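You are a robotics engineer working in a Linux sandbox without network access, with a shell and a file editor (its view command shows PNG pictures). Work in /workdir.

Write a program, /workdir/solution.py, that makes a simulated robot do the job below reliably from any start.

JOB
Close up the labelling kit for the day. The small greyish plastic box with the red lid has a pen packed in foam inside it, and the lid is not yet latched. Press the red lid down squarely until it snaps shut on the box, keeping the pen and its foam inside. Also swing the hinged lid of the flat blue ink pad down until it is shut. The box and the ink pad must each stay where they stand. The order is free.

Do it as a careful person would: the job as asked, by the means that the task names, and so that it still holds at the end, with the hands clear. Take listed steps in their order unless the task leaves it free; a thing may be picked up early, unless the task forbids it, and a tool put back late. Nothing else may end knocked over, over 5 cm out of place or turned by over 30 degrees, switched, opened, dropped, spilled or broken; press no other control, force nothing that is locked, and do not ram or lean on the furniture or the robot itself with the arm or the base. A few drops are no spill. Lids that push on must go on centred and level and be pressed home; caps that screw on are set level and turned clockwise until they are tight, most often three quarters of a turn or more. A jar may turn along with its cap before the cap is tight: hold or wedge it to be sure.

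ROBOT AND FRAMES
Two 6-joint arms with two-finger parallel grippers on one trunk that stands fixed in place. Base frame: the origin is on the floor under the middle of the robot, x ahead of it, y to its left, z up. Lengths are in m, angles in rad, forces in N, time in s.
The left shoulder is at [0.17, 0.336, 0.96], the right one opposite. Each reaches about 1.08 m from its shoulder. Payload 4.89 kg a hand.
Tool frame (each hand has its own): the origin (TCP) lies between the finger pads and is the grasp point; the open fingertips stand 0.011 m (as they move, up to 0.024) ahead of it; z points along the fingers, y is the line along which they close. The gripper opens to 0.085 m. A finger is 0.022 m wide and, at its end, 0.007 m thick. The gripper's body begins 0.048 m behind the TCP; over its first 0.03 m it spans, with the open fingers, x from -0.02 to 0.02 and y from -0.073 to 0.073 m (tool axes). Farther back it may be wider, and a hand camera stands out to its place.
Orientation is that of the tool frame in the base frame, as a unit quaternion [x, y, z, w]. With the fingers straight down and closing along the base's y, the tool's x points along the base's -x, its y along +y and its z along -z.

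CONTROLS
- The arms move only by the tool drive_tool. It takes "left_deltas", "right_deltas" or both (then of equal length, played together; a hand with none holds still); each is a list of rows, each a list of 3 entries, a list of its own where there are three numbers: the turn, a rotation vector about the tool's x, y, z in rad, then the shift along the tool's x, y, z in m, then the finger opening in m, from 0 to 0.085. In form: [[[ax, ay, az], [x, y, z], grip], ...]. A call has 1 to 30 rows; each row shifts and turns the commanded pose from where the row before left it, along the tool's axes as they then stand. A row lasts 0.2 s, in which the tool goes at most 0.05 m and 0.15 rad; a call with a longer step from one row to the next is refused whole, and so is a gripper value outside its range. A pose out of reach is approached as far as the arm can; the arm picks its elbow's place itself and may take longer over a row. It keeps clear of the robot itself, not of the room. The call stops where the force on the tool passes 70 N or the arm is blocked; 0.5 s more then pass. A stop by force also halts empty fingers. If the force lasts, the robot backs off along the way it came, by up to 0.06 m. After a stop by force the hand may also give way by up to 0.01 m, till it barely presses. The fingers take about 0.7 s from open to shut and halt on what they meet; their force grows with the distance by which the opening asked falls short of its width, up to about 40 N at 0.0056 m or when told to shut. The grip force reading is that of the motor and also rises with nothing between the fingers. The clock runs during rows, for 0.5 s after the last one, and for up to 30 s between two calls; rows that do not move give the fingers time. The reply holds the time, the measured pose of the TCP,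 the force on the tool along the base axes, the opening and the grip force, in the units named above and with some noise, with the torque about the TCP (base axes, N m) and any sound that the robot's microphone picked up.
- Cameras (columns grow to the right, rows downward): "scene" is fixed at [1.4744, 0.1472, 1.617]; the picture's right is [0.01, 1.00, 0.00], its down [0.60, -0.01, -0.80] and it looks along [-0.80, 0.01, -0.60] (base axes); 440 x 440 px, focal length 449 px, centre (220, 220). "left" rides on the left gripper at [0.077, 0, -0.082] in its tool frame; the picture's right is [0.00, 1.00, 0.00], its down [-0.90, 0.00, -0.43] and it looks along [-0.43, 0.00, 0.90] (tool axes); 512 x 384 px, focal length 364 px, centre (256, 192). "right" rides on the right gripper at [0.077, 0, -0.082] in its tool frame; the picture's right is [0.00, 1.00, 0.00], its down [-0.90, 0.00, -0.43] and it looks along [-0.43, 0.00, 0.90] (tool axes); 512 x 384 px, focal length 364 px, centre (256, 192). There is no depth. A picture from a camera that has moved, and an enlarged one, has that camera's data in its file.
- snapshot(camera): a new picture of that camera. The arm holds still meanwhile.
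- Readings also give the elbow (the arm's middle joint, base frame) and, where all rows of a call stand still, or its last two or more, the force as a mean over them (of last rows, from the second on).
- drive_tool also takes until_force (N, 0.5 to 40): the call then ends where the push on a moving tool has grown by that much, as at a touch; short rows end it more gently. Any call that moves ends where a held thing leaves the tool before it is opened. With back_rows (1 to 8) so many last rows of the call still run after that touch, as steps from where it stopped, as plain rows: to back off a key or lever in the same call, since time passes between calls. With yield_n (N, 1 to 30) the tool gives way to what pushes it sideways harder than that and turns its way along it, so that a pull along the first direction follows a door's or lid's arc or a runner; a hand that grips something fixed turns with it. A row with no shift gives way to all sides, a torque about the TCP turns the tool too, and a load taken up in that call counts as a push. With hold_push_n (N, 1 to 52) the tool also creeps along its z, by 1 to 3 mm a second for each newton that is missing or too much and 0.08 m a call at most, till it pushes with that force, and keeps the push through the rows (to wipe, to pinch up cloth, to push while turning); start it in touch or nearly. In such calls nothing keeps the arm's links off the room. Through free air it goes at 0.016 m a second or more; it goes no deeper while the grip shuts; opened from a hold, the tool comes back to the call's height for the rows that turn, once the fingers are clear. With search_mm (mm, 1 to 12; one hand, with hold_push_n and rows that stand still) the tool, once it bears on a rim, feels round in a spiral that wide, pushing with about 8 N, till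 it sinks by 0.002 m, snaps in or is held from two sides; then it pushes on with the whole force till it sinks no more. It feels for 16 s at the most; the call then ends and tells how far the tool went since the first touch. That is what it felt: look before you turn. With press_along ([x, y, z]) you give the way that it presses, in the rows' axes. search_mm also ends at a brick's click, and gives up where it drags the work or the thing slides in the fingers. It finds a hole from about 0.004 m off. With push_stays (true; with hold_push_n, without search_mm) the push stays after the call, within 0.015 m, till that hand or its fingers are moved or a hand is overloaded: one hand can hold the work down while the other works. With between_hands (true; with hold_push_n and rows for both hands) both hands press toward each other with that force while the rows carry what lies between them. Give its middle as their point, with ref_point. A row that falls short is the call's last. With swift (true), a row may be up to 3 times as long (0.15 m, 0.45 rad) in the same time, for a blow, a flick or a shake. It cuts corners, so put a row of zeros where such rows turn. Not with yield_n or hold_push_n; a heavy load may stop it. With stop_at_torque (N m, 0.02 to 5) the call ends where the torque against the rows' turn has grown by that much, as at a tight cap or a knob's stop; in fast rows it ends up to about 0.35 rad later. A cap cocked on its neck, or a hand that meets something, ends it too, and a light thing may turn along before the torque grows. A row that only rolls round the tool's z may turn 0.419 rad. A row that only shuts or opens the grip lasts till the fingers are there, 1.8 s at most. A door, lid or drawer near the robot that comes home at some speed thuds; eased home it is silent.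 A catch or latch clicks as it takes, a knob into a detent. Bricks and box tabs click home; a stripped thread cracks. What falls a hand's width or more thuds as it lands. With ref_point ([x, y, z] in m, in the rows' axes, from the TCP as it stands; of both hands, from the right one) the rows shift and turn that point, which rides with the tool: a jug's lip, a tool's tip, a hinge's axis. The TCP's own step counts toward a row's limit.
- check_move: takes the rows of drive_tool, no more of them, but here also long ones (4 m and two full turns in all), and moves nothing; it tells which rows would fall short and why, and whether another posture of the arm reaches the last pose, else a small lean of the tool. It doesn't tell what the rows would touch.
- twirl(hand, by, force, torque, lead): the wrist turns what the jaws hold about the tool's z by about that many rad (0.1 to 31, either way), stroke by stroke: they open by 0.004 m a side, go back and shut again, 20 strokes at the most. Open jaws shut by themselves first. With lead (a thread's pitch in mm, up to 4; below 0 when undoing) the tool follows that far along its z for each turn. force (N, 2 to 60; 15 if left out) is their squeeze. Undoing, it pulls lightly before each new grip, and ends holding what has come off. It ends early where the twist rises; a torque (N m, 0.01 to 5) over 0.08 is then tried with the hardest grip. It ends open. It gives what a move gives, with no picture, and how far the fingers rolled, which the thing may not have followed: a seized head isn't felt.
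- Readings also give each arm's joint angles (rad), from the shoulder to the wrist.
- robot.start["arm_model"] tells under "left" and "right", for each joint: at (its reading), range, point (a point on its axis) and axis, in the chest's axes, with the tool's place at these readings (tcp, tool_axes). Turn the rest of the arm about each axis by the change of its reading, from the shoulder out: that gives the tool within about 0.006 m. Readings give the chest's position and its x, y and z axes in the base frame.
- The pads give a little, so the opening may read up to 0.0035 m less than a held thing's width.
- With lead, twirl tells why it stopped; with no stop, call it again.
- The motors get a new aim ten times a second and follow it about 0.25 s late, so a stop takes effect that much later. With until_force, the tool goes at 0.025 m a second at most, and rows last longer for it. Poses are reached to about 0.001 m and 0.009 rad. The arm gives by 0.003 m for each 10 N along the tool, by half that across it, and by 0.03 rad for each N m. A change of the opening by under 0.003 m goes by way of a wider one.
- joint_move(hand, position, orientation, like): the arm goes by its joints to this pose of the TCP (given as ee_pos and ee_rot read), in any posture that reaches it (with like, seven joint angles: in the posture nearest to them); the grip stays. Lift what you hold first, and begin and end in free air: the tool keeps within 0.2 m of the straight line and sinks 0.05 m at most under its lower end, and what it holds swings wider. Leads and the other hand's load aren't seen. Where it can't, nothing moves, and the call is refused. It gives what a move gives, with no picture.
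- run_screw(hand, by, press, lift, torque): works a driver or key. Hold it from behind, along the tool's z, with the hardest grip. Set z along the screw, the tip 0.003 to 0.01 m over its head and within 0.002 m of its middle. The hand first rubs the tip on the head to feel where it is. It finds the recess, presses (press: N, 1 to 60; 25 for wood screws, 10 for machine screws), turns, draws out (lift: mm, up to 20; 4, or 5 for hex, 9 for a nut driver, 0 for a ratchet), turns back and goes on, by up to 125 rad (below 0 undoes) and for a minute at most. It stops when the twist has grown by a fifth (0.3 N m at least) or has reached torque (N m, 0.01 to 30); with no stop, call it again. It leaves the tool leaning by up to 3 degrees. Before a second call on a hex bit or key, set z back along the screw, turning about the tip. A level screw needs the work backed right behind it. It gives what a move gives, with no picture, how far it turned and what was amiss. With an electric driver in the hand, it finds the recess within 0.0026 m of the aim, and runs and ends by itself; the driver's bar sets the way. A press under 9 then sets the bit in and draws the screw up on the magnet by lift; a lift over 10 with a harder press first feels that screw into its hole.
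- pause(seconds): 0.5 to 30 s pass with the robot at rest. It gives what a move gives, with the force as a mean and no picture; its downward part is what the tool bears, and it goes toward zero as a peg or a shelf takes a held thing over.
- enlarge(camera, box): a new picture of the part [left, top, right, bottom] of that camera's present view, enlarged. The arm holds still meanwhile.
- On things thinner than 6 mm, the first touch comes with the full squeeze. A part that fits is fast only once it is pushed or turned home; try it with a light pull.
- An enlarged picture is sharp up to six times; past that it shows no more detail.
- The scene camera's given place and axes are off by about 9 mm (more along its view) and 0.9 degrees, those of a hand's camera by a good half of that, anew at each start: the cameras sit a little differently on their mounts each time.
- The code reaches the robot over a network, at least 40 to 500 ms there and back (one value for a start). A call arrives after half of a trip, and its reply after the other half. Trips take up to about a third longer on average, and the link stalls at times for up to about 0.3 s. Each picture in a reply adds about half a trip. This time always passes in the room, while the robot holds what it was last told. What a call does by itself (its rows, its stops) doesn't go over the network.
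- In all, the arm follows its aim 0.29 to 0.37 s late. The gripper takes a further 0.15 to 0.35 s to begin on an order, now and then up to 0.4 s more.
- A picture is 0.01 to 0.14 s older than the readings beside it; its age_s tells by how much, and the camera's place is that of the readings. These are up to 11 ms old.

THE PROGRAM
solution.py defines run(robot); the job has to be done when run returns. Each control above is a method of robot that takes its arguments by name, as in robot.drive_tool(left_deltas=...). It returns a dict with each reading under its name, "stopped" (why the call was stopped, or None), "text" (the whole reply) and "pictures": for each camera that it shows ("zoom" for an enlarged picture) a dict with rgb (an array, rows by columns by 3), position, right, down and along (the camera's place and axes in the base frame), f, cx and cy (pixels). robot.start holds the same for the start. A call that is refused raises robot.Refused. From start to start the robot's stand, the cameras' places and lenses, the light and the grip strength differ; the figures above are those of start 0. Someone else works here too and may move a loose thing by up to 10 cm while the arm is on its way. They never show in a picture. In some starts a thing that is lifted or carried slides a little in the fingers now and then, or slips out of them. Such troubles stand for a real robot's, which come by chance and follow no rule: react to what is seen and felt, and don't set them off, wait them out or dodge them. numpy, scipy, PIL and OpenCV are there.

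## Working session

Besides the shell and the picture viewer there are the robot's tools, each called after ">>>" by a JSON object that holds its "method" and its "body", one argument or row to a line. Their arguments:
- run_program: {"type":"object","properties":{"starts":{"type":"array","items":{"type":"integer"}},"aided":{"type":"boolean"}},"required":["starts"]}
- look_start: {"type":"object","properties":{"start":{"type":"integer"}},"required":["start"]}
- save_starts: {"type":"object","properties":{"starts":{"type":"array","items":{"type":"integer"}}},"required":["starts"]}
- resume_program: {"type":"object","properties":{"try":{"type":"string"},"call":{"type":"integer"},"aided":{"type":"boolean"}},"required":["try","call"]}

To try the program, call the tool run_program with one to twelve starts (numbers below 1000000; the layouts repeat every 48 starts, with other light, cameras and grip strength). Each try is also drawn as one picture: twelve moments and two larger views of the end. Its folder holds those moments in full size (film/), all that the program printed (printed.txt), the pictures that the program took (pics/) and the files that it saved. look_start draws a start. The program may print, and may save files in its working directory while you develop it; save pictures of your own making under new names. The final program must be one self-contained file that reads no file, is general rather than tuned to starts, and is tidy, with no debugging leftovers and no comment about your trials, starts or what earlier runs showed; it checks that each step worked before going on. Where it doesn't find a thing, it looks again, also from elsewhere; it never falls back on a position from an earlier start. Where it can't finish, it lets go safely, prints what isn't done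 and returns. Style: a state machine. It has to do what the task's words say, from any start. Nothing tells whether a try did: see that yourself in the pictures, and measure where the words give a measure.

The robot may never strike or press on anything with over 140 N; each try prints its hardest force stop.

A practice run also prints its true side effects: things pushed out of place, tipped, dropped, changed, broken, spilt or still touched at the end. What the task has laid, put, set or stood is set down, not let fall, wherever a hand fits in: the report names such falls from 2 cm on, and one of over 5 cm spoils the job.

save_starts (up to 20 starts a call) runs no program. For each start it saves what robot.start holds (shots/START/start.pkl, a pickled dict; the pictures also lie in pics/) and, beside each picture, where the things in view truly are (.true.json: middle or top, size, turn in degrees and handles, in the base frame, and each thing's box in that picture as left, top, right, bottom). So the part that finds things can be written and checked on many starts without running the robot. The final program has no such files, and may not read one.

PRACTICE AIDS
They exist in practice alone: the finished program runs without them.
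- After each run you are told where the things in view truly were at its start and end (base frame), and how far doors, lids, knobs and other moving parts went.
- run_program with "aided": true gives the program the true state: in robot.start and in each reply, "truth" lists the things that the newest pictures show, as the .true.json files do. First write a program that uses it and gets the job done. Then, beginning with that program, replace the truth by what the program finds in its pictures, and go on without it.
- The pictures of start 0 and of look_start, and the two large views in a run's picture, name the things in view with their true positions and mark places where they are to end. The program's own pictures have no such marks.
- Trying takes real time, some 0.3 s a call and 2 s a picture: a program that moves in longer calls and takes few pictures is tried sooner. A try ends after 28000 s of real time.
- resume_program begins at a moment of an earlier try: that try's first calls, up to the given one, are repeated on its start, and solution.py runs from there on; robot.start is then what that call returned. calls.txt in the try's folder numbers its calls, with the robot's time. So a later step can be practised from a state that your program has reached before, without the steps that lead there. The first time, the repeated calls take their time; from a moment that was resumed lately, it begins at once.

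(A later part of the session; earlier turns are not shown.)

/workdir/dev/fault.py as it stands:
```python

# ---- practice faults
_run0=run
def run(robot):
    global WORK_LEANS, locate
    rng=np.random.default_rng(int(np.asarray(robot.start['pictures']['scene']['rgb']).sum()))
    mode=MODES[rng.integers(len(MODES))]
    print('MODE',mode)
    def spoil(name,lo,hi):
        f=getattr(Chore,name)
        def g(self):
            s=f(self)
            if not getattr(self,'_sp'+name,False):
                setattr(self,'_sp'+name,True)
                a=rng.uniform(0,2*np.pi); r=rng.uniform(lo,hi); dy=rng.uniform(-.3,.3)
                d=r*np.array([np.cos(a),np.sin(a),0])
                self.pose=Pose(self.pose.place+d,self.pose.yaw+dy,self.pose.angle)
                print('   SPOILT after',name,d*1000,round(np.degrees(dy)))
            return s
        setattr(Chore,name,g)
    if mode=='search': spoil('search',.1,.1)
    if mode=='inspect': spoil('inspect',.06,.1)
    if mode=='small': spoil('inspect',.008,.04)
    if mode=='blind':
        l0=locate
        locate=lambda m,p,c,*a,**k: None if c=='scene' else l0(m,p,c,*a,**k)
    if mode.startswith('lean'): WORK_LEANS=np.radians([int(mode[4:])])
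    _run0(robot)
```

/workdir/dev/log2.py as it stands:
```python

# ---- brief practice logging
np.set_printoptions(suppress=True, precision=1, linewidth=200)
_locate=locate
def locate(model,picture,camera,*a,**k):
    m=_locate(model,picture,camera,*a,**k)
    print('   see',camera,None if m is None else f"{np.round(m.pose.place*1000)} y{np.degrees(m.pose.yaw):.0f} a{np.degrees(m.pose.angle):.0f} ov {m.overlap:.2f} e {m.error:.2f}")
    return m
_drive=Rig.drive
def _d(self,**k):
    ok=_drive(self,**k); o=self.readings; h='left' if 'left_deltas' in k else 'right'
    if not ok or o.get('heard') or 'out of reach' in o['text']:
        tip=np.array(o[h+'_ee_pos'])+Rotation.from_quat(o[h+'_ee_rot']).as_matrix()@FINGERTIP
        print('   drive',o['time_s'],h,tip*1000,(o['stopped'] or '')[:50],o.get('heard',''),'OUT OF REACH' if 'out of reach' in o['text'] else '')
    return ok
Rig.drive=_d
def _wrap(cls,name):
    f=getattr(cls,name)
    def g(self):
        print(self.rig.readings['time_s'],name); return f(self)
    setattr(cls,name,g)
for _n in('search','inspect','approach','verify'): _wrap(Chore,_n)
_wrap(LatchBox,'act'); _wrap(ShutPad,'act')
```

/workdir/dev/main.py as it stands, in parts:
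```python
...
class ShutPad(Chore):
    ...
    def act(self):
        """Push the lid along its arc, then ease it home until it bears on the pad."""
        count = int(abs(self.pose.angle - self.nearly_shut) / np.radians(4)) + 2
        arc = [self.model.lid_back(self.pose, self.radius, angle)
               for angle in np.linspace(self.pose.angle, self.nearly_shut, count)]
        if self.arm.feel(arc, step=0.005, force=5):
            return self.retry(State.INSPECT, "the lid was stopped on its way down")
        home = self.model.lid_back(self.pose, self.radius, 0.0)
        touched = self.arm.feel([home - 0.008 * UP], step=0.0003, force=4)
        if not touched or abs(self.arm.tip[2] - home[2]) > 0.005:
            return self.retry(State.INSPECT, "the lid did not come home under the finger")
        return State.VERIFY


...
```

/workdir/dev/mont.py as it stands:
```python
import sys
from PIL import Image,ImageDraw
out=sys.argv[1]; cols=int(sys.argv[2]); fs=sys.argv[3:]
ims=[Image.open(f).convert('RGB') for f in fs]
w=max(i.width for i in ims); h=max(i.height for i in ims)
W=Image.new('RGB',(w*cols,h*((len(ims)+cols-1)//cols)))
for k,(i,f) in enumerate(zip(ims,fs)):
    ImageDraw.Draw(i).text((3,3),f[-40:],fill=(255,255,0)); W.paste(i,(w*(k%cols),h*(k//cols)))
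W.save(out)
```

>>> {"method": "run_program", "body": {
  "starts": [6,8,10,11,12,15,16,17],
  "aided": true
}}

```text
start 6: the program ran to its end; ended at 82 s after 54 calls; force stops 0; side effects: none; picture: runs/014_start6/film.png
truly, at the start (base frame, m): food box middle [0.92, 0.2, 0.931], turned -90.0 degrees; ink pad lid middle [0.876, -0.12, 0.943], turned to 105.1 degrees (shut 0.0, open 180.0); ink pad middle [0.824, -0.12, 0.907], turned -90.0 degrees
truly, at the end (base frame, m): food box middle [0.921, 0.199, 0.931], turned -90.0 degrees; ink pad lid middle [0.822, -0.12, 0.914], turned to -0.0 degrees (shut 0.0, open 180.0)
truly, parts that move: ink pad lid turns from 0 (shut) to 180 (open) degrees: 105.1 at the start, -0 to 105.1 on the way, -0 at the end; kitchen scale tare button slides from 0 (shut) to 2 (open) mm: -0 at the start, -0 to -0 on the way, -0 at the end; right stock cupboard door turns from 0 (shut) to 108 (open) degrees: 0 at the start, 0 to 0 on the way, 0 at the end
MODE search
0.0 search
   see scene [919. 202. 890.] y-0 a0 ov 0.97 e 0.36
   SPOILT after search [-45.3  89.2   0. ] 14
4.8 inspect
   see left [919. 195. 902.] y1 a0 ov 0.98 e 0.39
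   see left [918. 195. 902.] y1 a0 ov 0.99 e 0.36
   see left [916. 197. 902.] y1 a0 ov 0.98 e 0.31
   see left [917. 198. 902.] y1 a0 ov 0.97 e 0.39
16.9 approach
   see left [921. 198. 902.] y0 a0 ov 0.98 e 0.60
19.9 act
   drive 24.0 left [919.3 198.2 964. ] stopped in row 15 (left hand): the force on the to snap 
26.4 verify
   see left [922. 197. 901.] y0 a0 ov 0.97 e 0.34
Done: the red lid is latched on the box.
30.6 search
   see scene [ 856. -114.  897.] y0 a106 ov 0.94 e 0.37
   SPOILT after search [-81.6  57.8   0. ] 2
34.3 inspect
   see right [ 865. -120.  897.] y0 a102 ov 0.98 e 0.30
   see right [ 865. -117.  898.] y-0 a105 ov 0.98 e 0.28
   see right [ 868. -119.  900.] y-0 a101 ov 0.97 e 0.41
   see right [ 866. -122.  899.] y-0 a102 ov 0.97 e 0.29
47.5 approach
   see right [ 861. -120.  902.] y0 a105 ov 0.95 e 0.27
   see right [ 861. -121.  902.] y0 a105 ov 0.96 e 0.21
54.2 act
   drive 71.5 right [ 805.9 -120.3  915.4] stopped in row 12 (right hand): the force on the t  
71.5 verify
   see right [ 785. -120.  903.] y180 a-1 ov 0.97 e 0.27
Done: the ink pad is shut.

start 8: the program ran to its end; ended at 125 s after 83 calls; force stops 0; side effects: none; picture: runs/014_start8/film.png
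truly, at the start (base frame, m): food box middle [0.87, 0.2, 0.931], turned -90.0 degrees; ink pad lid middle [0.826, -0.12, 0.943], turned to 105.1 degrees (shut 0.0, open 180.0); lid middle [0.869, 0.2, 0.959], turned -90.0 degrees; pen middle [0.87, 0.2, 0.911], turned -90.0 degrees; ink pad middle [0.774, -0.12, 0.907], turned -90.0 degrees; sponge middle [0.93, 0.165, 0.917]
truly, at the end (base frame, m): food box middle [0.87, 0.2, 0.931], turned -90.0 degrees; ink pad lid middle [0.772, -0.12, 0.914], turned to -0.0 degrees (shut 0.0, open 180.0)
truly, parts that move: ink pad lid turns from 0 (shut) to 180 (open) degrees: 105.1 at the start, -0 to 105.1 on the way, -0 at the end; kitchen scale tare button slides from 0 (shut) to 2 (open) mm: -0 at the start, -0 to -0 on the way, -0 at the end
MODE small
0.0 search
   see scene [864. 199. 866.] y-0 a0 ov 0.92 e 0.53
4.7 inspect
   see left [868. 198. 898.] y-1 a0 ov 0.98 e 0.35
   see left [870. 198. 898.] y-0 a0 ov 0.98 e 0.33
   see left [869. 197. 898.] y-1 a0 ov 0.98 e 0.35
   see left [866. 198. 897.] y-1 a0 ov 0.97 e 0.37
   SPOILT after inspect [ 30.5 -18.5   0. ] -3
18.8 approach
   see left [868. 201. 902.] y0 a0 ov 1.00 e 0.30
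box: it has moved
22.2 inspect
   see left [868. 201. 901.] y0 a0 ov 0.98 e 0.19
   see left [868. 201. 901.] y0 a0 ov 0.98 e 0.29
   see left [868. 201. 901.] y0 a0 ov 0.98 e 0.29
   see left [868. 201. 900.] y0 a0 ov 0.97 e 0.33
36.8 approach
   see left [868. 201. 901.] y0 a0 ov 0.99 e 0.43
40.2 act
   drive 44.4 left [867.8 201.8 964.2] stopped in row 14 (left hand): the force on the to snap 
46.9 verify
   see left [868. 200. 901.] y1 a0 ov 0.97 e 0.33
Done: the red lid is latched on the box.
51.7 search
   see scene [ 811. -136.  888.] y0 a106 ov 0.87 e 0.33
55.5 inspect
   see right [ 812. -120.  905.] y0 a103 ov 0.98 e 0.27
   see right [ 810. -119.  904.] y-0 a105 ov 0.97 e 0.27
   see right [ 810. -120.  905.] y-0 a102 ov 0.98 e 0.27
   see right [ 811. -119.  906.] y-0 a102 ov 0.97 e 0.30
   SPOILT after inspect [-32.6  11.7   0. ] -3
70.7 approach
   see right [ 810. -121.  901.] y0 a105 ov 0.97 e 0.36
ink pad: it has moved
73.9 inspect
   see right [ 811. -120.  901.] y1 a103 ov 0.98 e 0.23
   see right [ 811. -119.  901.] y0 a104 ov 0.97 e 0.27
   see right [ 811. -121.  902.] y0 a102 ov 0.97 e 0.30
   see right [ 811. -120.  902.] y0 a103 ov 0.98 e 0.28
88.0 approach
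   see right [ 811. -122.  903.] y0 a105 ov 0.96 e 0.29
   see right [ 811. -122.  902.] y-0 a105 ov 0.97 e 0.37
95.3 act
   drive 113.4 right [ 753.8 -120.1  915.3] stopped in row 14 (right hand): the force on the t thud 
113.4 verify
   see right [ 735. -120.  903.] y-180 a-1 ov 0.98 e 0.27
Done: the ink pad is shut.

start 10: the program ran to its end; ended at 116 s after 83 calls; force stops 0; side effects: none; picture: runs/014_start10/film.png
truly, at the start (base frame, m): food box middle [0.82, 0.15, 0.931], turned -90.0 degrees; ink pad lid middle [0.776, -0.17, 0.943], turned to 105.1 degrees (shut 0.0, open 180.0); ink pad middle [0.724, -0.17, 0.907], turned -90.0 degrees; lid middle [0.819, 0.15, 0.959], turned -90.0 degrees
truly, at the end (base frame, m): food box middle [0.82, 0.149, 0.931], turned -90.0 degrees; ink pad lid middle [0.722, -0.17, 0.914], turned to -0.0 degrees (shut 0.0, open 180.0)
truly, parts that move: ink pad lid turns from 0 (shut) to 180 (open) degrees: 105.1 at the start, -0 to 105.1 on the way, -0 at the end; kitchen scale tare button slides from 0 (shut) to 2 (open) mm: -0 at the start, -0 to -0 on the way, -0 at the end
MODE small
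0.0 search
   see scene [802. 146. 898.] y-1 a0 ov 0.97 e 0.39
4.5 inspect
   see left [809. 150. 905.] y-0 a0 ov 0.98 e 0.32
   see left [808. 146. 904.] y-0 a0 ov 0.98 e 0.29
   see left [807. 152. 901.] y-0 a0 ov 0.98 e 0.36
   see left [811. 156. 905.] y-0 a0 ov 0.96 e 0.33
   SPOILT after inspect [-0.2 31.4  0. ] -1
17.2 approach
   see left [819. 148. 901.] y1 a0 ov 0.99 e 0.35
box: it has moved
20.6 inspect
   see left [818. 148. 901.] y1 a0 ov 0.98 e 0.31
   see left [818. 148. 901.] y1 a0 ov 0.99 e 0.29
   see left [818. 148. 901.] y1 a0 ov 0.98 e 0.26
   see left [818. 149. 901.] y0 a0 ov 0.96 e 0.24
33.9 approach
   see left [819. 148. 902.] y-0 a0 ov 0.99 e 0.35
37.1 act
   drive 41.2 left [818.6 149.6 964. ] stopped in row 15 (left hand): the force on the to snap 
43.7 verify
   see left [819. 147. 901.] y0 a0 ov 0.95 e 0.32
Done: the red lid is latched on the box.
48.2 search
   see scene [ 740. -165.  908.] y-0 a105 ov 0.93 e 0.28
51.8 inspect
   see right [ 767. -174.  898.] y0 a103 ov 0.98 e 0.30
   see right [ 768. -170.  898.] y-1 a104 ov 0.97 e 0.27
   see right [ 767. -174.  900.] y-0 a102 ov 0.98 e 0.31
   see right [ 764. -176.  899.] y-0 a102 ov 0.97 e 0.24
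   SPOILT after inspect [ -3.9 -36.6   0. ] 16
65.4 approach
   see right [ 759. -173.  901.] y1 a106 ov 0.97 e 0.24
ink pad: it has moved
68.7 inspect
   see right [ 761. -171.  900.] y1 a103 ov 0.97 e 0.26
   see right [ 761. -170.  900.] y1 a104 ov 0.97 e 0.28
   see right [ 762. -170.  901.] y1 a103 ov 0.98 e 0.30
   see right [ 761. -170.  901.] y1 a102 ov 0.98 e 0.28
81.5 approach
   see right [ 760. -172.  902.] y0 a105 ov 0.96 e 0.30
   see right [ 760. -172.  902.] y-0 a105 ov 0.97 e 0.43
88.1 act
   drive 102.5 right [ 703.9 -170.8  915.7]  thud 
   drive 104.9 right [ 704.  -170.8  915.3] stopped in row 8 (right hand): the force on the to  
104.9 verify
   see right [ 685. -171.  903.] y-180 a-1 ov 0.98 e 0.32
Done: the ink pad is shut.

start 11: the program ran to its end; ended at 105 s after 88 calls; force stops 0; side effects: none; picture: runs/014_start11/film.png
truly, at the start (base frame, m): food box middle [0.92, 0.15, 0.931], turned -90.0 degrees; ink pad lid middle [0.876, -0.17, 0.943], turned to 105.1 degrees (shut 0.0, open 180.0); lid middle [0.919, 0.15, 0.959], turned -90.0 degrees
truly, at the end (base frame, m): food box middle [0.92, 0.15, 0.931], turned -90.0 degrees; ink pad lid middle [0.822, -0.17, 0.914], turned to -0.0 degrees (shut 0.0, open 180.0)
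truly, parts that move: ink pad lid turns from 0 (shut) to 180 (open) degrees: 105.1 at the start, -0 to 105.1 on the way, -0 at the end; kitchen scale tare button slides from 0 (shut) to 2 (open) mm: -0 at the start, -0 to -0 on the way, -0 at the end; left hot plate heat dial turns from 210 (shut) to 0 (open) degrees: 210 at the start, 210 to 210 on the way, 210 at the end; right stock cupboard door turns from 0 (shut) to 108 (open) degrees: 0 at the start, 0 to 0 on the way, 0 at the end
MODE inspect
0.0 search
   see scene [936. 153. 903.] y-0 a0 ov 0.97 e 0.34
4.0 inspect
   see left [924. 147. 899.] y0 a0 ov 0.99 e 0.25
   see left [926. 149. 900.] y0 a0 ov 0.98 e 0.31
   see left [923. 147. 902.] y1 a0 ov 0.98 e 0.46
   see left [921. 146. 900.] y0 a0 ov 0.97 e 0.29
   SPOILT after inspect [ 43.7 -78.1   0. ] 0
15.8 approach
   see left [922. 151. 900.] y1 a-0 ov 1.00 e 0.28
box: it has moved
19.0 inspect
   see left [921. 151. 901.] y0 a0 ov 0.98 e 0.24
   see left [921. 152. 900.] y1 a0 ov 0.98 e 0.28
   see left [921. 151. 900.] y0 a0 ov 0.98 e 0.29
   see left [921. 151. 899.] y0 a0 ov 0.97 e 0.29
30.7 approach
   see left [921. 152. 900.] y1 a0 ov 0.98 e 0.81
33.6 act
   drive 37.4 left [920.4 151.5 963.6] stopped in row 14 (left hand): the force on the to snap 
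39.7 verify
   see left [921. 151. 899.] y0 a-0 ov 0.95 e 0.31
Done: the red lid is latched on the box.
43.7 search
   see scene [ 876. -157.  912.] y-0 a103 ov 0.93 e 0.30
47.3 inspect
   see right [ 856. -172.  904.] y-0 a104 ov 0.98 e 0.31
   see right [ 857. -174.  903.] y-1 a105 ov 0.98 e 0.25
   see right [ 854. -172.  902.] y-0 a105 ov 0.98 e 0.27
   see right [ 855. -168.  904.] y-1 a103 ov 0.98 e 0.29
   SPOILT after inspect [ -1.3 -60.2   0. ] -4
59.7 approach
   see right [ 845. -169.  902.] y179 a49 ov 0.97 e 0.38
ink pad: it has moved
62.6 inspect
   see right [ 861. -170.  903.] y-1 a103 ov 0.98 e 0.29
   see right [ 861. -170.  902.] y-1 a105 ov 0.97 e 0.25
   see right [ 860. -171.  903.] y-1 a105 ov 0.98 e 0.34
   see right [ 861. -170.  903.] y-1 a102 ov 0.97 e 0.27
73.9 approach
   see right [ 861. -170.  901.] y-1 a105 ov 0.95 e 0.10
   see right [ 860. -169.  901.] y-1 a105 ov 0.96 e 0.28
80.2 act
   drive 94.0 right [ 803.6 -168.7  915.3]  thud 
   drive 95.7 right [ 803.5 -168.6  915.3] stopped in row 6 (right hand): the force on the to  
95.7 verify
   see right [ 785. -169.  902.] y-181 a-1 ov 0.98 e 0.34
Done: the ink pad is shut.

start 12: the program ran to its end; ended at 125 s after 88 calls; force stops 0; side effects: none; picture: runs/014_start12/film.png
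truly, at the start (base frame, m): food box middle [0.92, 0.2, 0.931], turned -90.0 degrees; ink pad lid middle [0.876, -0.12, 0.943], turned to 105.1 degrees (shut 0.0, open 180.0)
truly, at the end (base frame, m): food box middle [0.92, 0.199, 0.931], turned -90.0 degrees; ink pad lid middle [0.822, -0.12, 0.914], turned to -0.0 degrees (shut 0.0, open 180.0)
truly, parts that move: ink pad lid turns from 0 (shut) to 180 (open) degrees: 105.1 at the start, -0 to 105.1 on the way, -0 at the end; kitchen scale tare button slides from 0 (shut) to 2 (open) mm: -0 at the start, -0 to -0 on the way, -0 at the end; right stock cupboard door turns from 0 (shut) to 108 (open) degrees: 0 at the start, 0 to 0 on the way, 0 at the end
MODE inspect
0.0 search
   see scene [919. 200. 859.] y-0 a0 ov 0.95 e 0.34
4.9 inspect
   see left [925. 198. 897.] y-1 a0 ov 0.98 e 0.37
   see left [926. 203. 899.] y-0 a0 ov 0.98 e 0.28
   see left [926. 198. 901.] y-0 a0 ov 0.98 e 0.43
   see left [923. 194. 898.] y-0 a0 ov 0.97 e 0.32
   SPOILT after inspect [ 64.1 -33.    0. ] 17
18.8 approach
   see left [918. 202. 900.] y0 a0 ov 1.00 e 0.27
box: it has moved
23.1 inspect
   see left [918. 202. 900.] y-0 a0 ov 0.98 e 0.24
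   see left [918. 202. 900.] y-0 a0 ov 0.98 e 0.27
   see left [918. 202. 901.] y0 a0 ov 0.98 e 0.34
   see left [918. 202. 900.] y-0 a0 ov 0.97 e 0.29
37.9 approach
   see left [919. 202. 902.] y-0 a0 ov 0.97 e 0.69
41.5 act
   drive 45.8 left [917.9 201.4 964. ] stopped in row 15 (left hand): the force on the to snap 
48.3 verify
   see left [919. 201. 901.] y0 a0 ov 0.96 e 0.33
Done: the red lid is latched on the box.
52.9 search
   see scene [ 855. -132.  875.] y-1 a105 ov 0.93 e 0.34
56.8 inspect
   see right [ 867. -116.  892.] y1 a98 ov 0.98 e 0.23
   see right [ 865. -111.  893.] y1 a104 ov 0.97 e 0.26
   see right [ 870. -115.  898.] y1 a102 ov 0.97 e 0.35
   see right [ 869. -120.  895.] y1 a101 ov 0.97 e 0.30
   SPOILT after inspect [-45.1 -46.3   0. ] 0
71.8 approach
   see right [ 859. -122.  904.] y1 a105 ov 0.97 e 0.30
ink pad: it has moved
75.0 inspect
   see right [ 861. -120.  904.] y1 a102 ov 0.97 e 0.30
   see right [ 861. -119.  903.] y1 a104 ov 0.97 e 0.22
   see right [ 861. -120.  904.] y1 a102 ov 0.98 e 0.29
   see right [ 861. -120.  904.] y1 a101 ov 0.97 e 0.26
88.7 approach
   see right [ 860. -122.  902.] y0 a105 ov 0.95 e 0.31
   see right [ 859. -122.  902.] y-0 a105 ov 0.97 e 0.33
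96.1 act
   drive 110.5 right [ 804.1 -121.1  915.4]  thud 
   drive 113.5 right [ 804.  -121.1  915.4] stopped in row 10 (right hand): the force on the t  
113.5 verify
   see right [ 784. -121.  902.] y181 a-1 ov 0.97 e 0.31
Done: the ink pad is shut.

start 15: the program ran to its end; ended at 103 s after 83 calls; force stops 0; side effects: none; picture: runs/014_start15/film.png
truly, at the start (base frame, m): food box middle [0.87, 0.15, 0.931], turned -90.0 degrees; ink pad lid middle [0.826, -0.17, 0.943], turned to 105.1 degrees (shut 0.0, open 180.0); ink pad middle [0.774, -0.17, 0.907], turned -90.0 degrees
truly, at the end (base frame, m): food box middle [0.869, 0.15, 0.931], turned -90.0 degrees; ink pad lid middle [0.771, -0.17, 0.914], turned to -0.0 degrees (shut 0.0, open 180.0)
truly, parts that move: ink pad lid turns from 0 (shut) to 180 (open) degrees: 105.1 at the start, -0 to 105.1 on the way, -0 at the end; kitchen scale tare button slides from 0 (shut) to 2 (open) mm: -0 at the start, -0 to -0 on the way, -0 at the end
MODE small
0.0 search
   see scene [855. 180. 893.] y0 a0 ov 0.93 e 0.55
4.2 inspect
   see left [870. 147. 901.] y-0 a0 ov 0.98 e 0.32
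   see left [870. 148. 902.] y-0 a0 ov 0.98 e 0.31
   see left [868. 148. 902.] y0 a0 ov 0.98 e 0.51
   see left [869. 148. 902.] y0 a0 ov 0.96 e 0.29
   SPOILT after inspect [-3.3 12.1  0. ] 12
15.3 approach
   see left [871. 148. 902.] y-0 a0 ov 0.99 e 0.41
box: it has moved
18.0 inspect
   see left [870. 148. 901.] y0 a0 ov 0.98 e 0.29
   see left [870. 148. 901.] y0 a0 ov 0.98 e 0.30
   see left [870. 148. 901.] y-0 a0 ov 0.98 e 0.30
   see left [870. 149. 901.] y-0 a0 ov 0.96 e 0.29
29.3 approach
   see left [871. 147. 901.] y0 a0 ov 0.99 e 0.46
32.0 act
   drive 35.7 left [870.5 149.1 964.1] stopped in row 15 (left hand): the force on the to snap 
38.0 verify
   see left [870. 147. 901.] y0 a0 ov 0.95 e 0.31
Done: the red lid is latched on the box.
42.1 search
   see scene [ 801. -153.  911.] y2 a-6 ov 0.90 e 0.65
45.5 inspect
   see right [ 806. -174.  907.] y-0 a103 ov 0.97 e 0.29
   see right [ 808. -176.  906.] y-1 a104 ov 0.97 e 0.24
   see right [ 804. -175.  904.] y-1 a101 ov 0.98 e 0.35
   see right [ 804. -170.  906.] y-1 a102 ov 0.98 e 0.34
   SPOILT after inspect [-19.9 -12.    0. ] 7
57.3 approach
   see right [ 811. -170.  902.] y-0 a105 ov 0.97 e 0.41
ink pad: it has moved
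60.0 inspect
   see right [ 812. -171.  903.] y-0 a103 ov 0.98 e 0.31
   see right [ 811. -170.  902.] y-1 a104 ov 0.97 e 0.29
   see right [ 811. -171.  903.] y-0 a102 ov 0.98 e 0.31
   see right [ 811. -170.  903.] y-0 a102 ov 0.98 e 0.25
70.9 approach
   see right [ 812. -170.  903.] y-0 a105 ov 0.95 e 0.34
   see right [ 812. -170.  903.] y-1 a105 ov 0.96 e 0.31
76.8 act
   drive 93.7 right [ 755.6 -169.9  915.1] stopped in row 13 (right hand): the force on the t  
93.7 verify
   see right [ 735. -170.  904.] y-180 a-1 ov 0.97 e 0.34
Done: the ink pad is shut.

start 16: the program ran to its end; ended at 127 s after 83 calls; force stops 0; side effects: none; picture: runs/014_start16/film.png
truly, at the start (base frame, m): food box middle [0.82, 0.15, 0.931], turned -90.0 degrees; ink pad lid middle [0.776, -0.17, 0.943], turned to 105.1 degrees (shut 0.0, open 180.0); ink pad middle [0.724, -0.17, 0.907], turned -90.0 degrees; lid middle [0.819, 0.15, 0.959], turned -90.0 degrees; kitchen scale tare button middle [0.969, -0.275, 0.919], slid to -0.0 (shut 0.0, open 0.002)
truly, at the end (base frame, m): food box middle [0.82, 0.15, 0.931], turned -90.0 degrees; ink pad lid middle [0.722, -0.17, 0.914], turned to -0.0 degrees (shut 0.0, open 180.0)
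truly, parts that move: ink pad lid turns from 0 (shut) to 180 (open) degrees: 105.1 at the start, -0 to 105.1 on the way, -0 at the end; kitchen scale tare button slides from 0 (shut) to 2 (open) mm: -0 at the start, -0 to -0 on the way, -0 at the end; right stock cupboard door turns from 0 (shut) to 108 (open) degrees: 0 at the start, 0 to 0 on the way, 0 at the end
MODE inspect
0.0 search
   see scene [840. 138. 884.] y1 a0 ov 0.98 e 0.31
4.9 inspect
   see left [818. 151. 898.] y-1 a0 ov 0.99 e 0.29
   see left [818. 151. 898.] y-1 a0 ov 0.98 e 0.27
   see left [818. 151. 899.] y-1 a0 ov 0.98 e 0.42
   see left [818. 151. 898.] y-1 a0 ov 0.95 e 0.31
   SPOILT after inspect [-60.2  23.4   0. ] 8
19.6 approach
   see left [819. 149. 901.] y-180 a0 ov 0.96 e 0.31
box: it has moved
23.1 inspect
   see left [818. 150. 900.] y-0 a0 ov 0.99 e 0.25
   see left [818. 150. 900.] y0 a0 ov 0.98 e 0.25
   see left [818. 150. 900.] y-0 a0 ov 0.98 e 0.31
   see left [818. 151. 900.] y-0 a0 ov 0.96 e 0.32
38.1 approach
   see left [818. 151. 901.] y-0 a-0 ov 0.99 e 0.50
41.7 act
   drive 46.0 left [815.8 150.3 963.9] stopped in row 14 (left hand): the force on the to snap 
48.6 verify
   see left [819. 149. 900.] y-0 a0 ov 0.95 e 0.28
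Done: the red lid is latched on the box.
53.6 search
   see scene [ 787. -176.  887.] y2 a104 ov 0.92 e 0.36
57.6 inspect
   see right [ 757. -172.  902.] y0 a103 ov 0.97 e 0.32
   see right [ 758. -173.  900.] y-0 a105 ov 0.98 e 0.25
   see right [ 759. -171.  899.] y0 a102 ov 0.98 e 0.35
   see right [ 757. -169.  901.] y-0 a102 ov 0.98 e 0.27
   SPOILT after inspect [-63.1  48.7   0. ] 3
73.1 approach
   see right [ 760. -169.  903.] y-1 a103 ov 0.98 e 0.31
ink pad: it has moved
76.6 inspect
   see right [ 761. -170.  903.] y-0 a103 ov 0.98 e 0.28
   see right [ 761. -170.  902.] y-1 a104 ov 0.97 e 0.28
   see right [ 761. -171.  903.] y-0 a102 ov 0.98 e 0.29
   see right [ 761. -170.  903.] y-1 a102 ov 0.97 e 0.27
91.2 approach
   see right [ 760. -171.  901.] y-0 a105 ov 0.95 e 0.11
   see right [ 760. -170.  900.] y-1 a105 ov 0.96 e 0.31
98.3 act
   drive 112.9 right [ 703.7 -167.9  915.3]  thud 
   drive 115.4 right [ 704.1 -167.9  915.2] stopped in row 8 (right hand): the force on the to  
115.4 verify
   see right [ 685. -170.  901.] y-180 a-1 ov 0.98 e 0.33
Done: the ink pad is shut.

start 17: the program ran to its end; ended at 96 s after 54 calls; force stops 0; side effects: none; picture: runs/014_start17/film.png
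truly, at the start (base frame, m): food box middle [0.92, 0.15, 0.931], turned -90.0 degrees; ink pad lid middle [0.876, -0.17, 0.943], turned to 105.1 degrees (shut 0.0, open 180.0); lid middle [0.919, 0.15, 0.959], turned -90.0 degrees; pen middle [0.92, 0.15, 0.911], turned -90.0 degrees
truly, at the end (base frame, m): food box middle [0.921, 0.149, 0.931], turned -90.0 degrees; ink pad lid middle [0.822, -0.17, 0.914], turned to -0.0 degrees (shut 0.0, open 180.0)
truly, parts that move: ink pad lid turns from 0 (shut) to 180 (open) degrees: 105.1 at the start, -0 to 105.1 on the way, -0 at the end; kitchen scale tare button slides from 0 (shut) to 2 (open) mm: -0 at the start, -0 to -0 on the way, -0 at the end; right stock cupboard door turns from 0 (shut) to 108 (open) degrees: 0 at the start, 0 to 0 on the way, 0 at the end
MODE search
0.0 search
   see scene [925. 151. 890.] y1 a0 ov 0.96 e 0.30
   SPOILT after search [83.4 55.2  0. ] -5
4.5 inspect
   see left [913. 153. 898.] y-1 a0 ov 0.99 e 0.33
   see left [915. 150. 896.] y-0 a0 ov 0.98 e 0.25
   see left [917. 152. 894.] y-1 a0 ov 0.98 e 0.24
   see left [916. 156. 896.] y-1 a0 ov 0.96 e 0.36
20.7 approach
   see left [921. 153. 902.] y-0 a0 ov 0.98 e 0.60
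24.9 act
   drive 29.4 left [920.8 151.2 964. ] stopped in row 15 (left hand): the force on the to snap 
32.1 verify
   see left [921. 151. 902.] y-1 a0 ov 0.96 e 0.37
Done: the red lid is latched on the box.
37.0 search
   see scene [ 867. -177.  897.] y-0 a105 ov 0.94 e 0.32
   SPOILT after search [-90.  -43.6   0. ] 16
41.5 inspect
   see right [ 857. -172.  902.] y0 a82 ov 0.98 e 0.24
   see right [ 857. -173.  901.] y0 a103 ov 0.97 e 0.23
   see right [ 856. -172.  900.] y0 a101 ov 0.98 e 0.31
   see right [ 855. -168.  903.] y-0 a100 ov 0.98 e 0.29
58.0 approach
   see right [ 860. -171.  901.] y0 a104 ov 0.95 e 0.51
   see right [ 860. -170.  902.] y-1 a105 ov 0.96 e 0.35
66.2 act
   drive 84.0 right [ 804.9 -171.6  915.2] stopped in row 10 (right hand): the force on the t  
84.0 verify
   see right [ 785. -170.  902.] y-180 a-1 ov 0.97 e 0.24
Done: the ink pad is shut.
```

```bash
cd /workdir && sed -i 's/step=0.0003, force=4/step=0.0006, force=4/' dev/main.py && (cat dev/main.py dev/log2.py dev/fault.py; echo "MODES=['blind','lean28','lean36']") > solution.py; python3 -c "import solution"
```

```text
(no output)
```

>>> {"method": "run_program", "body": {
  "starts": [18,19,20,22,23,24,25],
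  "aided": true
}}

```text
start 18: the program ran to its end; ended at 82 s after 61 calls; force stops 0; side effects: none; picture: runs/015_start18/film.png
truly, at the start (base frame, m): ink pad lid middle [0.876, -0.12, 0.943], turned to 105.1 degrees (shut 0.0, open 180.0); ink pad middle [0.824, -0.12, 0.907], turned -90.0 degrees
truly, at the end (base frame, m): food box middle [0.921, 0.2, 0.931], turned -90.0 degrees; ink pad lid middle [0.822, -0.12, 0.914], turned to -0.0 degrees (shut 0.0, open 180.0)
truly, parts that move: ink pad lid turns from 0 (shut) to 180 (open) degrees: 105.1 at the start, -0 to 105.1 on the way, -0 at the end; kitchen scale tare button slides from 0 (shut) to 2 (open) mm: -0 at the start, -0 to -0 on the way, -0 at the end; right stock cupboard door turns from 0 (shut) to 108 (open) degrees: 0 at the start, 0 to 0 on the way, 0 at the end
MODE blind
0.0 search
   see left [908. 200. 917.] y0 a0 ov 0.97 e 0.28
9.8 inspect
   see left [906. 201. 919.] y0 a0 ov 0.99 e 0.20
   see left [906. 191. 917.] y-0 a0 ov 0.99 e 0.37
   see left [899. 203. 911.] y1 a0 ov 0.98 e 0.46
   see left [907. 210. 916.] y0 a0 ov 0.98 e 0.35
21.0 approach
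   see left [923. 200. 902.] y0 a0 ov 1.00 e 0.41
23.8 act
   drive 27.5 left [922.5 201.5 964. ] stopped in row 15 (left hand): the force on the to snap 
29.8 verify
   see left [924. 199. 902.] y0 a0 ov 0.96 e 0.37
Done: the red lid is latched on the box.
33.8 search
   see left [ 863. -120.  901.] y0 a104 ov 0.97 e 0.21
42.6 inspect
   see right [ 862. -119.  904.] y0 a104 ov 0.97 e 0.26
   see right [ 861. -119.  904.] y-0 a104 ov 0.97 e 0.26
   see right [ 860. -119.  905.] y-0 a103 ov 0.97 e 0.24
   see right [ 862. -119.  905.] y-0 a103 ov 0.97 e 0.29
54.7 approach
   see right [ 861. -121.  902.] y-0 a105 ov 0.95 e 0.25
   see right [ 860. -121.  902.] y-0 a105 ov 0.96 e 0.32
60.6 act
   drive 72.5 right [ 805.5 -120.   915.3] stopped in row 22 (right hand): the force on the t thud 
72.5 verify
   see right [ 785. -120.  903.] y-180 a-1 ov 0.98 e 0.27
Done: the ink pad is shut.

start 19: the program ran to its end; ended at 97 s after 69 calls; force stops 0; side effects: none; picture: runs/015_start19/film.png
truly, at the start (base frame, m): food box middle [0.82, 0.1, 0.931], turned -90.0 degrees; ink pad lid middle [0.776, -0.22, 0.943], turned to 105.1 degrees (shut 0.0, open 180.0); ink pad middle [0.724, -0.22, 0.907], turned -90.0 degrees; lid middle [0.819, 0.1, 0.959], turned -90.0 degrees; pen middle [0.82, 0.1, 0.911], turned -90.0 degrees
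truly, at the end (base frame, m): food box middle [0.82, 0.1, 0.931], turned -90.0 degrees; ink pad lid middle [0.722, -0.22, 0.914], turned to -0.0 degrees (shut 0.0, open 180.0); ink pad middle [0.724, -0.22, 0.907], turned -90.0 degrees
truly, parts that move: ink pad lid turns from 0 (shut) to 180 (open) degrees: 105.1 at the start, -0 to 105.1 on the way, -0 at the end; kitchen scale tare button slides from 0 (shut) to 2 (open) mm: -0 at the start, -0 to -0 on the way, -0 at the end; right stock cupboard door turns from 0 (shut) to 108 (open) degrees: 0 at the start, 0 to 0 on the way, 0 at the end
MODE lean28
0.0 search
   see scene [809. 106. 884.] y-0 a0 ov 0.97 e 0.33
5.0 inspect
   see left [823. 100. 898.] y0 a0 ov 0.98 e 0.25
   see left [822. 101. 898.] y0 a0 ov 0.98 e 0.27
   see left [823. 100. 899.] y1 a0 ov 0.97 e 0.30
   see left [823.  99. 898.] y1 a0 ov 0.96 e 0.33
17.5 approach
   see left [822.  99. 902.] y-1 a0 ov 0.99 e 0.36
20.3 act
   drive 24.4 left [821.   99.7 963.7] stopped in row 15 (left hand): the force on the to  
   drive 26.8 left [821.1  99.7 963.4]  snap 
26.8 verify
   see left [823.  97. 901.] y0 a0 ov 0.96 e 0.34
Done: the red lid is latched on the box.
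30.9 search
   see scene [ 746. -207.  893.] y1 a106 ov 0.94 e 0.28
34.5 inspect
   see right [ 758. -223.  906.] y-0 a103 ov 0.98 e 0.25
   see right [ 760. -224.  904.] y-1 a104 ov 0.98 e 0.27
   see right [ 757. -224.  904.] y-0 a101 ov 0.98 e 0.31
   see right [ 757. -220.  905.] y-1 a103 ov 0.98 e 0.19
47.4 approach
   see right [ 758. -221.  901.] y1 a107 ov 0.99 e 0.37
   see right [ 768. -222.  902.] y-178 a75 ov 0.93 e 0.65
ink pad: it has moved
53.8 inspect
   see right [ 762. -220.  900.] y1 a104 ov 0.98 e 0.35
   see right [ 762. -219.  901.] y0 a104 ov 0.97 e 0.25
   see right [ 762. -220.  902.] y1 a101 ov 0.98 e 0.30
   see right [ 762. -219.  902.] y1 a101 ov 0.98 e 0.24
67.8 approach
   see right [ 760. -219.  903.] y-1 a106 ov 0.99 e 0.24
   see right [ 761. -219.  904.] y-1 a105 ov 0.95 e 0.35
74.2 act
   drive 87.0 right [ 706.3 -219.2  915.3] stopped in row 23 (right hand): the force on the t  
87.0 verify
   see right [ 685. -219.  904.] y-181 a-1 ov 0.98 e 0.32
Done: the ink pad is shut.

start 20: the program ran to its end; ended at 71 s after 51 calls; force stops 0; side effects: none; picture: runs/015_start20/film.png
truly, at the start (base frame, m): food box middle [0.87, 0.2, 0.931], turned -90.0 degrees; ink pad lid middle [0.826, -0.12, 0.943], turned to 105.1 degrees (shut 0.0, open 180.0); ink pad middle [0.774, -0.12, 0.907], turned -90.0 degrees; lid middle [0.869, 0.2, 0.959], turned -90.0 degrees
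truly, at the end (base frame, m): food box middle [0.87, 0.2, 0.931], turned -90.0 degrees; ink pad lid middle [0.772, -0.121, 0.914], turned to -0.0 degrees (shut 0.0, open 180.0)
truly, parts that move: ink pad lid turns from 0 (shut) to 180 (open) degrees: 105.1 at the start, -0 to 105.1 on the way, -0 at the end; kitchen scale tare button slides from 0 (shut) to 2 (open) mm: -0 at the start, -0 to -0 on the way, -0 at the end
MODE lean36
0.0 search
   see scene [878. 213. 897.] y0 a0 ov 0.96 e 0.36
4.2 inspect
   see left [869. 197. 893.] y0 a0 ov 0.99 e 0.29
   see left [872. 199. 893.] y0 a0 ov 0.98 e 0.27
   see left [872. 197. 894.] y1 a0 ov 0.98 e 0.27
   see left [867. 198. 893.] y0 a0 ov 0.97 e 0.31
15.5 approach
   see left [868. 202. 902.] y0 a0 ov 0.99 e 0.57
18.0 act
   drive 21.8 left [868.4 201.2 964.1] stopped in row 15 (left hand): the force on the to snap 
24.1 verify
   see left [869. 202. 900.] y1 a0 ov 0.95 e 0.23
Done: the red lid is latched on the box.
27.9 search
   see scene [ 822. -105.  897.] y1 a105 ov 0.93 e 0.23
31.1 inspect
   see right [ 812. -121.  901.] y1 a103 ov 0.98 e 0.22
   see right [ 813. -119.  901.] y0 a104 ov 0.98 e 0.28
   see right [ 813. -121.  902.] y1 a105 ov 0.98 e 0.24
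   see right [ 811. -121.  902.] y0 a102 ov 0.97 e 0.28
43.4 approach
   see right [ 808. -122.  902.] y0 a106 ov 0.99 e 0.29
   see right [ 810. -121.  903.] y0 a105 ov 1.00 e 0.24
49.4 act
   drive 61.6 right [ 755.2 -121.1  915.1] stopped in row 22 (right hand): the force on the t  
61.6 verify
   see right [ 734. -121.  903.] y-180 a-1 ov 0.98 e 0.36
Done: the ink pad is shut.

start 22: the program ran to its end; ended at 75 s after 51 calls; force stops 0; side effects: none; picture: runs/015_start22/film.png
truly, at the start (base frame, m): food box middle [0.82, 0.15, 0.931], turned -90.0 degrees; ink pad lid middle [0.776, -0.17, 0.943], turned to 105.1 degrees (shut 0.0, open 180.0); ink pad middle [0.724, -0.17, 0.907], turned -90.0 degrees; lid middle [0.819, 0.15, 0.959], turned -90.0 degrees; pen middle [0.82, 0.15, 0.911], turned -90.0 degrees; sponge middle [0.88, 0.115, 0.917]
truly, at the end (base frame, m): food box middle [0.821, 0.15, 0.931], turned -90.0 degrees; ink pad lid middle [0.722, -0.17, 0.914], turned to -0.0 degrees (shut 0.0, open 180.0)
truly, parts that move: ink pad lid turns from 0 (shut) to 180 (open) degrees: 105.1 at the start, -0 to 105.1 on the way, -0 at the end; kitchen scale tare button slides from 0 (shut) to 2 (open) mm: -0 at the start, -0 to -0 on the way, -0 at the end; right stock cupboard door turns from 0 (shut) to 108 (open) degrees: 0 at the start, 0 to 0 on the way, 0 at the end
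MODE lean28
0.0 search
   see scene [833. 142. 886.] y-1 a0 ov 0.97 e 0.35
4.5 inspect
   see left [819. 148. 905.] y0 a0 ov 0.99 e 0.33
   see left [818. 148. 905.] y-0 a0 ov 0.98 e 0.24
   see left [817. 148. 905.] y0 a0 ov 0.98 e 0.50
   see left [819. 149. 905.] y0 a0 ov 0.96 e 0.39
16.6 approach
   see left [819. 148. 903.] y-0 a0 ov 0.99 e 0.37
19.5 act
   drive 23.6 left [818.4 147.  963.6] stopped in row 15 (left hand): the force on the to  
   drive 25.9 left [819.2 147.2 962.8]  snap 
25.9 verify
   see left [820. 147. 902.] y-0 a0 ov 0.95 e 0.25
Done: the red lid is latched on the box.
29.8 search
   see scene [ 769. -168.  895.] y0 a105 ov 0.93 e 0.33
33.3 inspect
   see right [ 766. -172.  904.] y-0 a102 ov 0.98 e 0.33
   see right [ 765. -169.  904.] y-0 a105 ov 0.97 e 0.29
   see right [ 764. -172.  906.] y-0 a105 ov 0.97 e 0.30
   see right [ 764. -173.  904.] y-1 a103 ov 0.97 e 0.31
45.9 approach
   see right [ 760. -170.  902.] y-0 a106 ov 0.99 e 0.28
   see right [ 761. -170.  903.] y-1 a105 ov 0.96 e 0.31
52.3 act
   drive 64.9 right [ 705.  -170.2  915.3] stopped in row 23 (right hand): the force on the t thud 
64.9 verify
   see right [ 686. -170.  903.] y-180 a-1 ov 0.97 e 0.24
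Done: the ink pad is shut.

start 23: the program ran to its end; ended at 95 s after 61 calls; force stops 0; side effects: none; picture: runs/015_start23/film.png
truly, at the start (base frame, m): food box middle [0.92, 0.15, 0.931], turned -90.0 degrees; ink pad lid middle [0.876, -0.17, 0.943], turned to 105.1 degrees (shut 0.0, open 180.0)
truly, at the end (base frame, m): food box middle [0.92, 0.149, 0.931], turned -90.0 degrees; ink pad lid middle [0.822, -0.17, 0.914], turned to -0.0 degrees (shut 0.0, open 180.0)
truly, parts that move: ink pad lid turns from 0 (shut) to 180 (open) degrees: 105.1 at the start, -0 to 105.1 on the way, -0 at the end; kitchen scale tare button slides from 0 (shut) to 2 (open) mm: -0 at the start, -0 to -0 on the way, -0 at the end; right stock cupboard door turns from 0 (shut) to 108 (open) degrees: 0 at the start, 0 to 0 on the way, 0 at the end
MODE blind
0.0 search
   see left [932. 145. 896.] y0 a0 ov 0.97 e 0.29
11.8 inspect
   see left [928. 148. 898.] y0 a0 ov 0.99 e 0.24
   see left [927. 152. 900.] y-0 a0 ov 0.98 e 0.33
   see left [927. 149. 902.] y0 a0 ov 0.98 e 0.42
   see left [926. 145. 899.] y0 a0 ov 0.97 e 0.32
25.3 approach
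   see left [922. 150. 901.] y0 a0 ov 0.99 e 0.66
28.8 act
   drive 33.0 left [920.7 149.8 964.1] stopped in row 15 (left hand): the force on the to snap 
35.5 verify
   see left [923. 148. 900.] y-0 a0 ov 0.96 e 0.29
Done: the red lid is latched on the box.
40.0 search
   see left [ 804. -159.  955.] y-100 a-20 ov 0.91 e 1.07
50.6 inspect
   see right [ 859. -168.  904.] y0 a103 ov 0.97 e 0.23
   see right [ 859. -170.  902.] y-0 a104 ov 0.98 e 0.28
   see right [ 859. -169.  903.] y0 a102 ov 0.97 e 0.28
   see right [ 860. -167.  904.] y-0 a102 ov 0.97 e 0.27
64.8 approach
   see right [ 861. -170.  902.] y-0 a105 ov 0.95 e 0.25
   see right [ 861. -170.  902.] y-1 a105 ov 0.96 e 0.29
71.7 act
   drive 84.3 right [ 805.2 -169.7  915.4] stopped in row 21 (right hand): the force on the t thud 
84.3 verify
   see right [ 786. -169.  902.] y-180 a-1 ov 0.98 e 0.30
Done: the ink pad is shut.

start 24: the program ran to its end; ended at 166 s after 118 calls; force stops 0; side effects: none; picture: runs/015_start24/film.png
truly, at the start (base frame, m): food box middle [0.82, 0.1, 0.931], turned -90.0 degrees; ink pad lid middle [0.776, -0.22, 0.943], turned to 105.1 degrees (shut 0.0, open 180.0); ink pad middle [0.724, -0.22, 0.907], turned -90.0 degrees
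truly, at the end (base frame, m): food box middle [0.821, 0.099, 0.931], turned -90.0 degrees; ink pad lid middle [0.776, -0.22, 0.943], turned to 105.1 degrees (shut 0.0, open 180.0); ink pad middle [0.724, -0.22, 0.907], turned -90.0 degrees
truly, parts that move: ink pad lid turns from 0 (shut) to 180 (open) degrees: 105.1 at the start, 105.1 to 105.1 on the way, 105.1 at the end; kitchen scale tare button slides from 0 (shut) to 2 (open) mm: -0 at the start, -0 to -0 on the way, -0 at the end
 ov 0.98 e 0.35
   see left [813. 106. 900.] y0 a0 ov 0.94 e 0.33
20.9 approach
   see left [818. 102. 903.] y-0 a-0 ov 0.99 e 0.57
24.5 act
   drive 29.1 left [819.1  99.2 963.6] stopped in row 16 (left hand): the force on the to  
   drive 31.8 left [819.8  99.4 962.8]  snap 
31.8 verify
   see left [820. 100. 902.] y0 a0 ov 0.92 e 0.45
Done: the red lid is latched on the box.
36.6 search
   see scene [ 748. -221.  899.] y0 a106 ov 0.95 e 0.27
40.8 inspect
   see right [ 760. -217.  902.] y1 a105 ov 0.98 e 0.32
   see right [ 758. -217.  901.] y0 a104 ov 0.97 e 0.37
   see right [ 759. -217.  902.] y1 a104 ov 0.98 e 0.34
   see right [ 761. -216.  902.] y0 a102 ov 0.97 e 0.32
57.0 approach
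   see right [ 757. -224.  900.] y1 a107 ov 0.99 e 0.30
ink pad: it has moved
60.7 inspect
   see right [ 761. -220.  901.] y1 a103 ov 0.98 e 0.28
   see right [ 761. -219.  900.] y1 a105 ov 0.98 e 0.27
   see right [ 761. -220.  901.] y1 a105 ov 0.98 e 0.33
   see right [ 761. -219.  901.] y1 a103 ov 0.98 e 0.25
76.5 approach
   see right [ 758. -224.  902.] y1 a106 ov 0.99 e 0.26
ink pad: it has moved
80.4 inspect
   see right [ 762. -220.  902.] y1 a103 ov 0.98 e 0.27
   see right [ 762. -220.  902.] y0 a104 ov 0.97 e 0.28
   see right [ 762. -221.  903.] y1 a104 ov 0.98 e 0.34
   see right [ 762. -220.  903.] y1 a103 ov 0.98 e 0.33
96.5 approach
   see right [ 757. -223.  902.] y0 a107 ov 0.99 e 0.29
ink pad: it has moved
100.3 inspect
   see right [ 762. -220.  903.] y0 a103 ov 0.97 e 0.34
   see right [ 762. -219.  902.] y0 a105 ov 0.97 e 0.27
   see right [ 762. -220.  903.] y1 a103 ov 0.98 e 0.38
   see right [ 761. -220.  903.] y0 a103 ov 0.98 e 0.29
116.2 approach
   see right [ 756. -222.  901.] y1 a107 ov 0.99 e 0.32
ink pad: it has moved
120.0 inspect
   see right [ 762. -220.  902.] y1 a103 ov 0.98 e 0.25
   see right [ 761. -219.  901.] y0 a104 ov 0.97 e 0.27
   see right [ 761. -220.  902.] y1 a103 ov 0.98 e 0.35
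   see right [ 761. -219.  902.] y0 a103 ov 0.98 e 0.31
136.2 approach
   see right [ 756. -224.  901.] y1 a108 ov 0.98 e 0.11
ink pad: it has moved
140.0 inspect
   see right [ 762. -220.  901.] y1 a103 ov 0.98 e 0.31
   see right [ 761. -220.  901.] y1 a104 ov 0.97 e 0.29
   see right [ 761. -220.  903.] y1 a105 ov 0.98 e 0.33
   see right [ 761. -219.  902.] y1 a102 ov 0.98 e 0.29
155.7 approach
   see right [ 758. -224.  904.] y1 a106 ov 0.99 e 0.27
ink pad: it has moved
NOT done: could not make sure that the ink pad is shut; it has moved.

start 25: the program ran to its end; ended at 105 s after 87 calls; force stops 0; side effects: none; picture: runs/015_start25/film.png
truly, at the start (base frame, m): food box middle [0.87, 0.2, 0.931], turned -90.0 degrees; ink pad lid middle [0.826, -0.12, 0.943], turned to 105.1 degrees (shut 0.0, open 180.0); ink pad middle [0.774, -0.12, 0.907], turned -90.0 degrees; lid middle [0.869, 0.2, 0.959], turned -90.0 degrees
truly, at the end (base frame, m): food box middle [0.869, 0.2, 0.931], turned -90.0 degrees; ink pad lid middle [0.772, -0.12, 0.914], turned to -0.0 degrees (shut 0.0, open 180.0)
truly, parts that move: ink pad lid turns from 0 (shut) to 180 (open) degrees: 105.1 at the start, -0 to 105.1 on the way, -0 at the end; kitchen scale tare button slides from 0 (shut) to 2 (open) mm: -0 at the start, -0 to -0 on the way, -0 at the end
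MODE lean36
0.0 search
   see scene [868. 187. 891.] y0 a0 ov 0.97 e 0.33
4.4 inspect
   see left [867. 194. 908.] y1 a0 ov 0.99 e 0.30
   see left [868. 193. 908.] y1 a0 ov 0.98 e 0.33
   see left [863. 195. 908.] y2 a0 ov 0.98 e 0.33
   see left [865. 195. 907.] y1 a0 ov 0.97 e 0.35
15.0 approach
   see left [868. 198. 903.] y0 a0 ov 0.99 e 0.55
17.4 act
   drive 21.1 left [868.9 197.2 963.5] stopped in row 15 (left hand): the force on the to  
   drive 23.4 left [868.8 197.2 963.1]  snap 
23.4 verify
   see left [869. 197. 901.] y0 a0 ov 0.96 e 0.39
Done: the red lid is latched on the box.
27.1 search
   see scene [ 812. -126.  900.] y1 a105 ov 0.93 e 0.38
30.2 inspect
   see right [ 810. -120.  902.] y0 a103 ov 0.98 e 0.21
   see right [ 809. -120.  901.] y-0 a105 ov 0.97 e 0.26
   see right [ 810. -119.  901.] y0 a103 ov 0.98 e 0.30
   see right [ 810. -118.  902.] y-0 a103 ov 0.97 e 0.28
41.9 approach
   see right [ 809. -122.  902.] y0 a106 ov 0.99 e 0.21
   see right [ 817. -122.  903.] y-180 a75 ov 1.00 e 0.24
ink pad: it has moved
47.4 inspect
   see right [ 811. -121.  902.] y0 a105 ov 0.98 e 0.32
   see right [ 811. -120.  902.] y0 a105 ov 0.97 e 0.25
   see right [ 811. -121.  903.] y0 a102 ov 0.98 e 0.27
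   see right [ 811. -120.  904.] y0 a102 ov 0.97 e 0.28
59.7 approach
   see right [ 810. -120.  903.] y-1 a106 ov 0.99 e 0.23
   see right [ 817. -120.  903.] y179 a75 ov 1.00 e 0.25
ink pad: it has moved
65.3 inspect
   see right [ 811. -121.  903.] y-0 a104 ov 0.98 e 0.25
   see right [ 812. -121.  903.] y-1 a104 ov 0.97 e 0.26
   see right [ 811. -121.  903.] y-0 a104 ov 0.98 e 0.32
   see right [ 811. -121.  903.] y-1 a102 ov 0.97 e 0.28
77.4 approach
   see right [ 810. -120.  903.] y-1 a105 ov 0.99 e 0.25
   see right [ 810. -119.  903.] y-1 a105 ov 1.00 e 0.20
82.9 act
   drive 95.4 right [ 755.3 -119.5  915.4] stopped in row 23 (right hand): the force on the t thud 
95.4 verify
   see right [ 735. -120.  903.] y-180 a-1 ov 0.98 e 0.28
Done: the ink pad is shut.
```

```bash
cd /workdir && ls runs/015_start19/pics runs/015_start25/pics runs/015_start24/pics | grep right.png | tr '\n' ' '; a=($(ls runs/015_start19/pics/*right.png)); b=($(ls runs/015_start25/pics/*right.png)); c=($(ls runs/015_start24/pics/*right.png)); d=($(ls runs/013_start47/pics/*right.png)); python3 dev/mont.py dev/m.png 3 ${a[5]} ${a[6]} ${b[6]} ${c[5]} ${d[5]} ${d[6]}
```

```text
000_right.png 033_right.png 037_right.png 040_right.png 044_right.png 047_right.png 050_right.png 054_right.png 058_right.png 062_right.png 065_right.png 069_right.png 071_right.png 079_right.png 000_right.png 035_right.png 039_right.png 043_right.png 046_right.png 050_right.png 054_right.png 057_right.png 061_right.png 065_right.png 068_right.png 072_right.png 076_right.png 079_right.png 083_right.png 087_right.png 090_right.png 094_right.png 097_right.png 101_right.png 104_right.png 108_right.png 111_right.png 115_right.png 118_right.png 122_right.png 125_right.png 129_right.png 132_right.png 136_right.png 139_right.png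 000_right.png 033_right.png 037_right.png 040_right.png 044_right.png 047_right.png 050_right.png 054_right.png 058_right.png 061_right.png 065_right.png 068_right.png 071_right.png 075_right.png 079_right.png 082_right.png 086_right.png 089_right.png 092_right.png 100_right.png 
```

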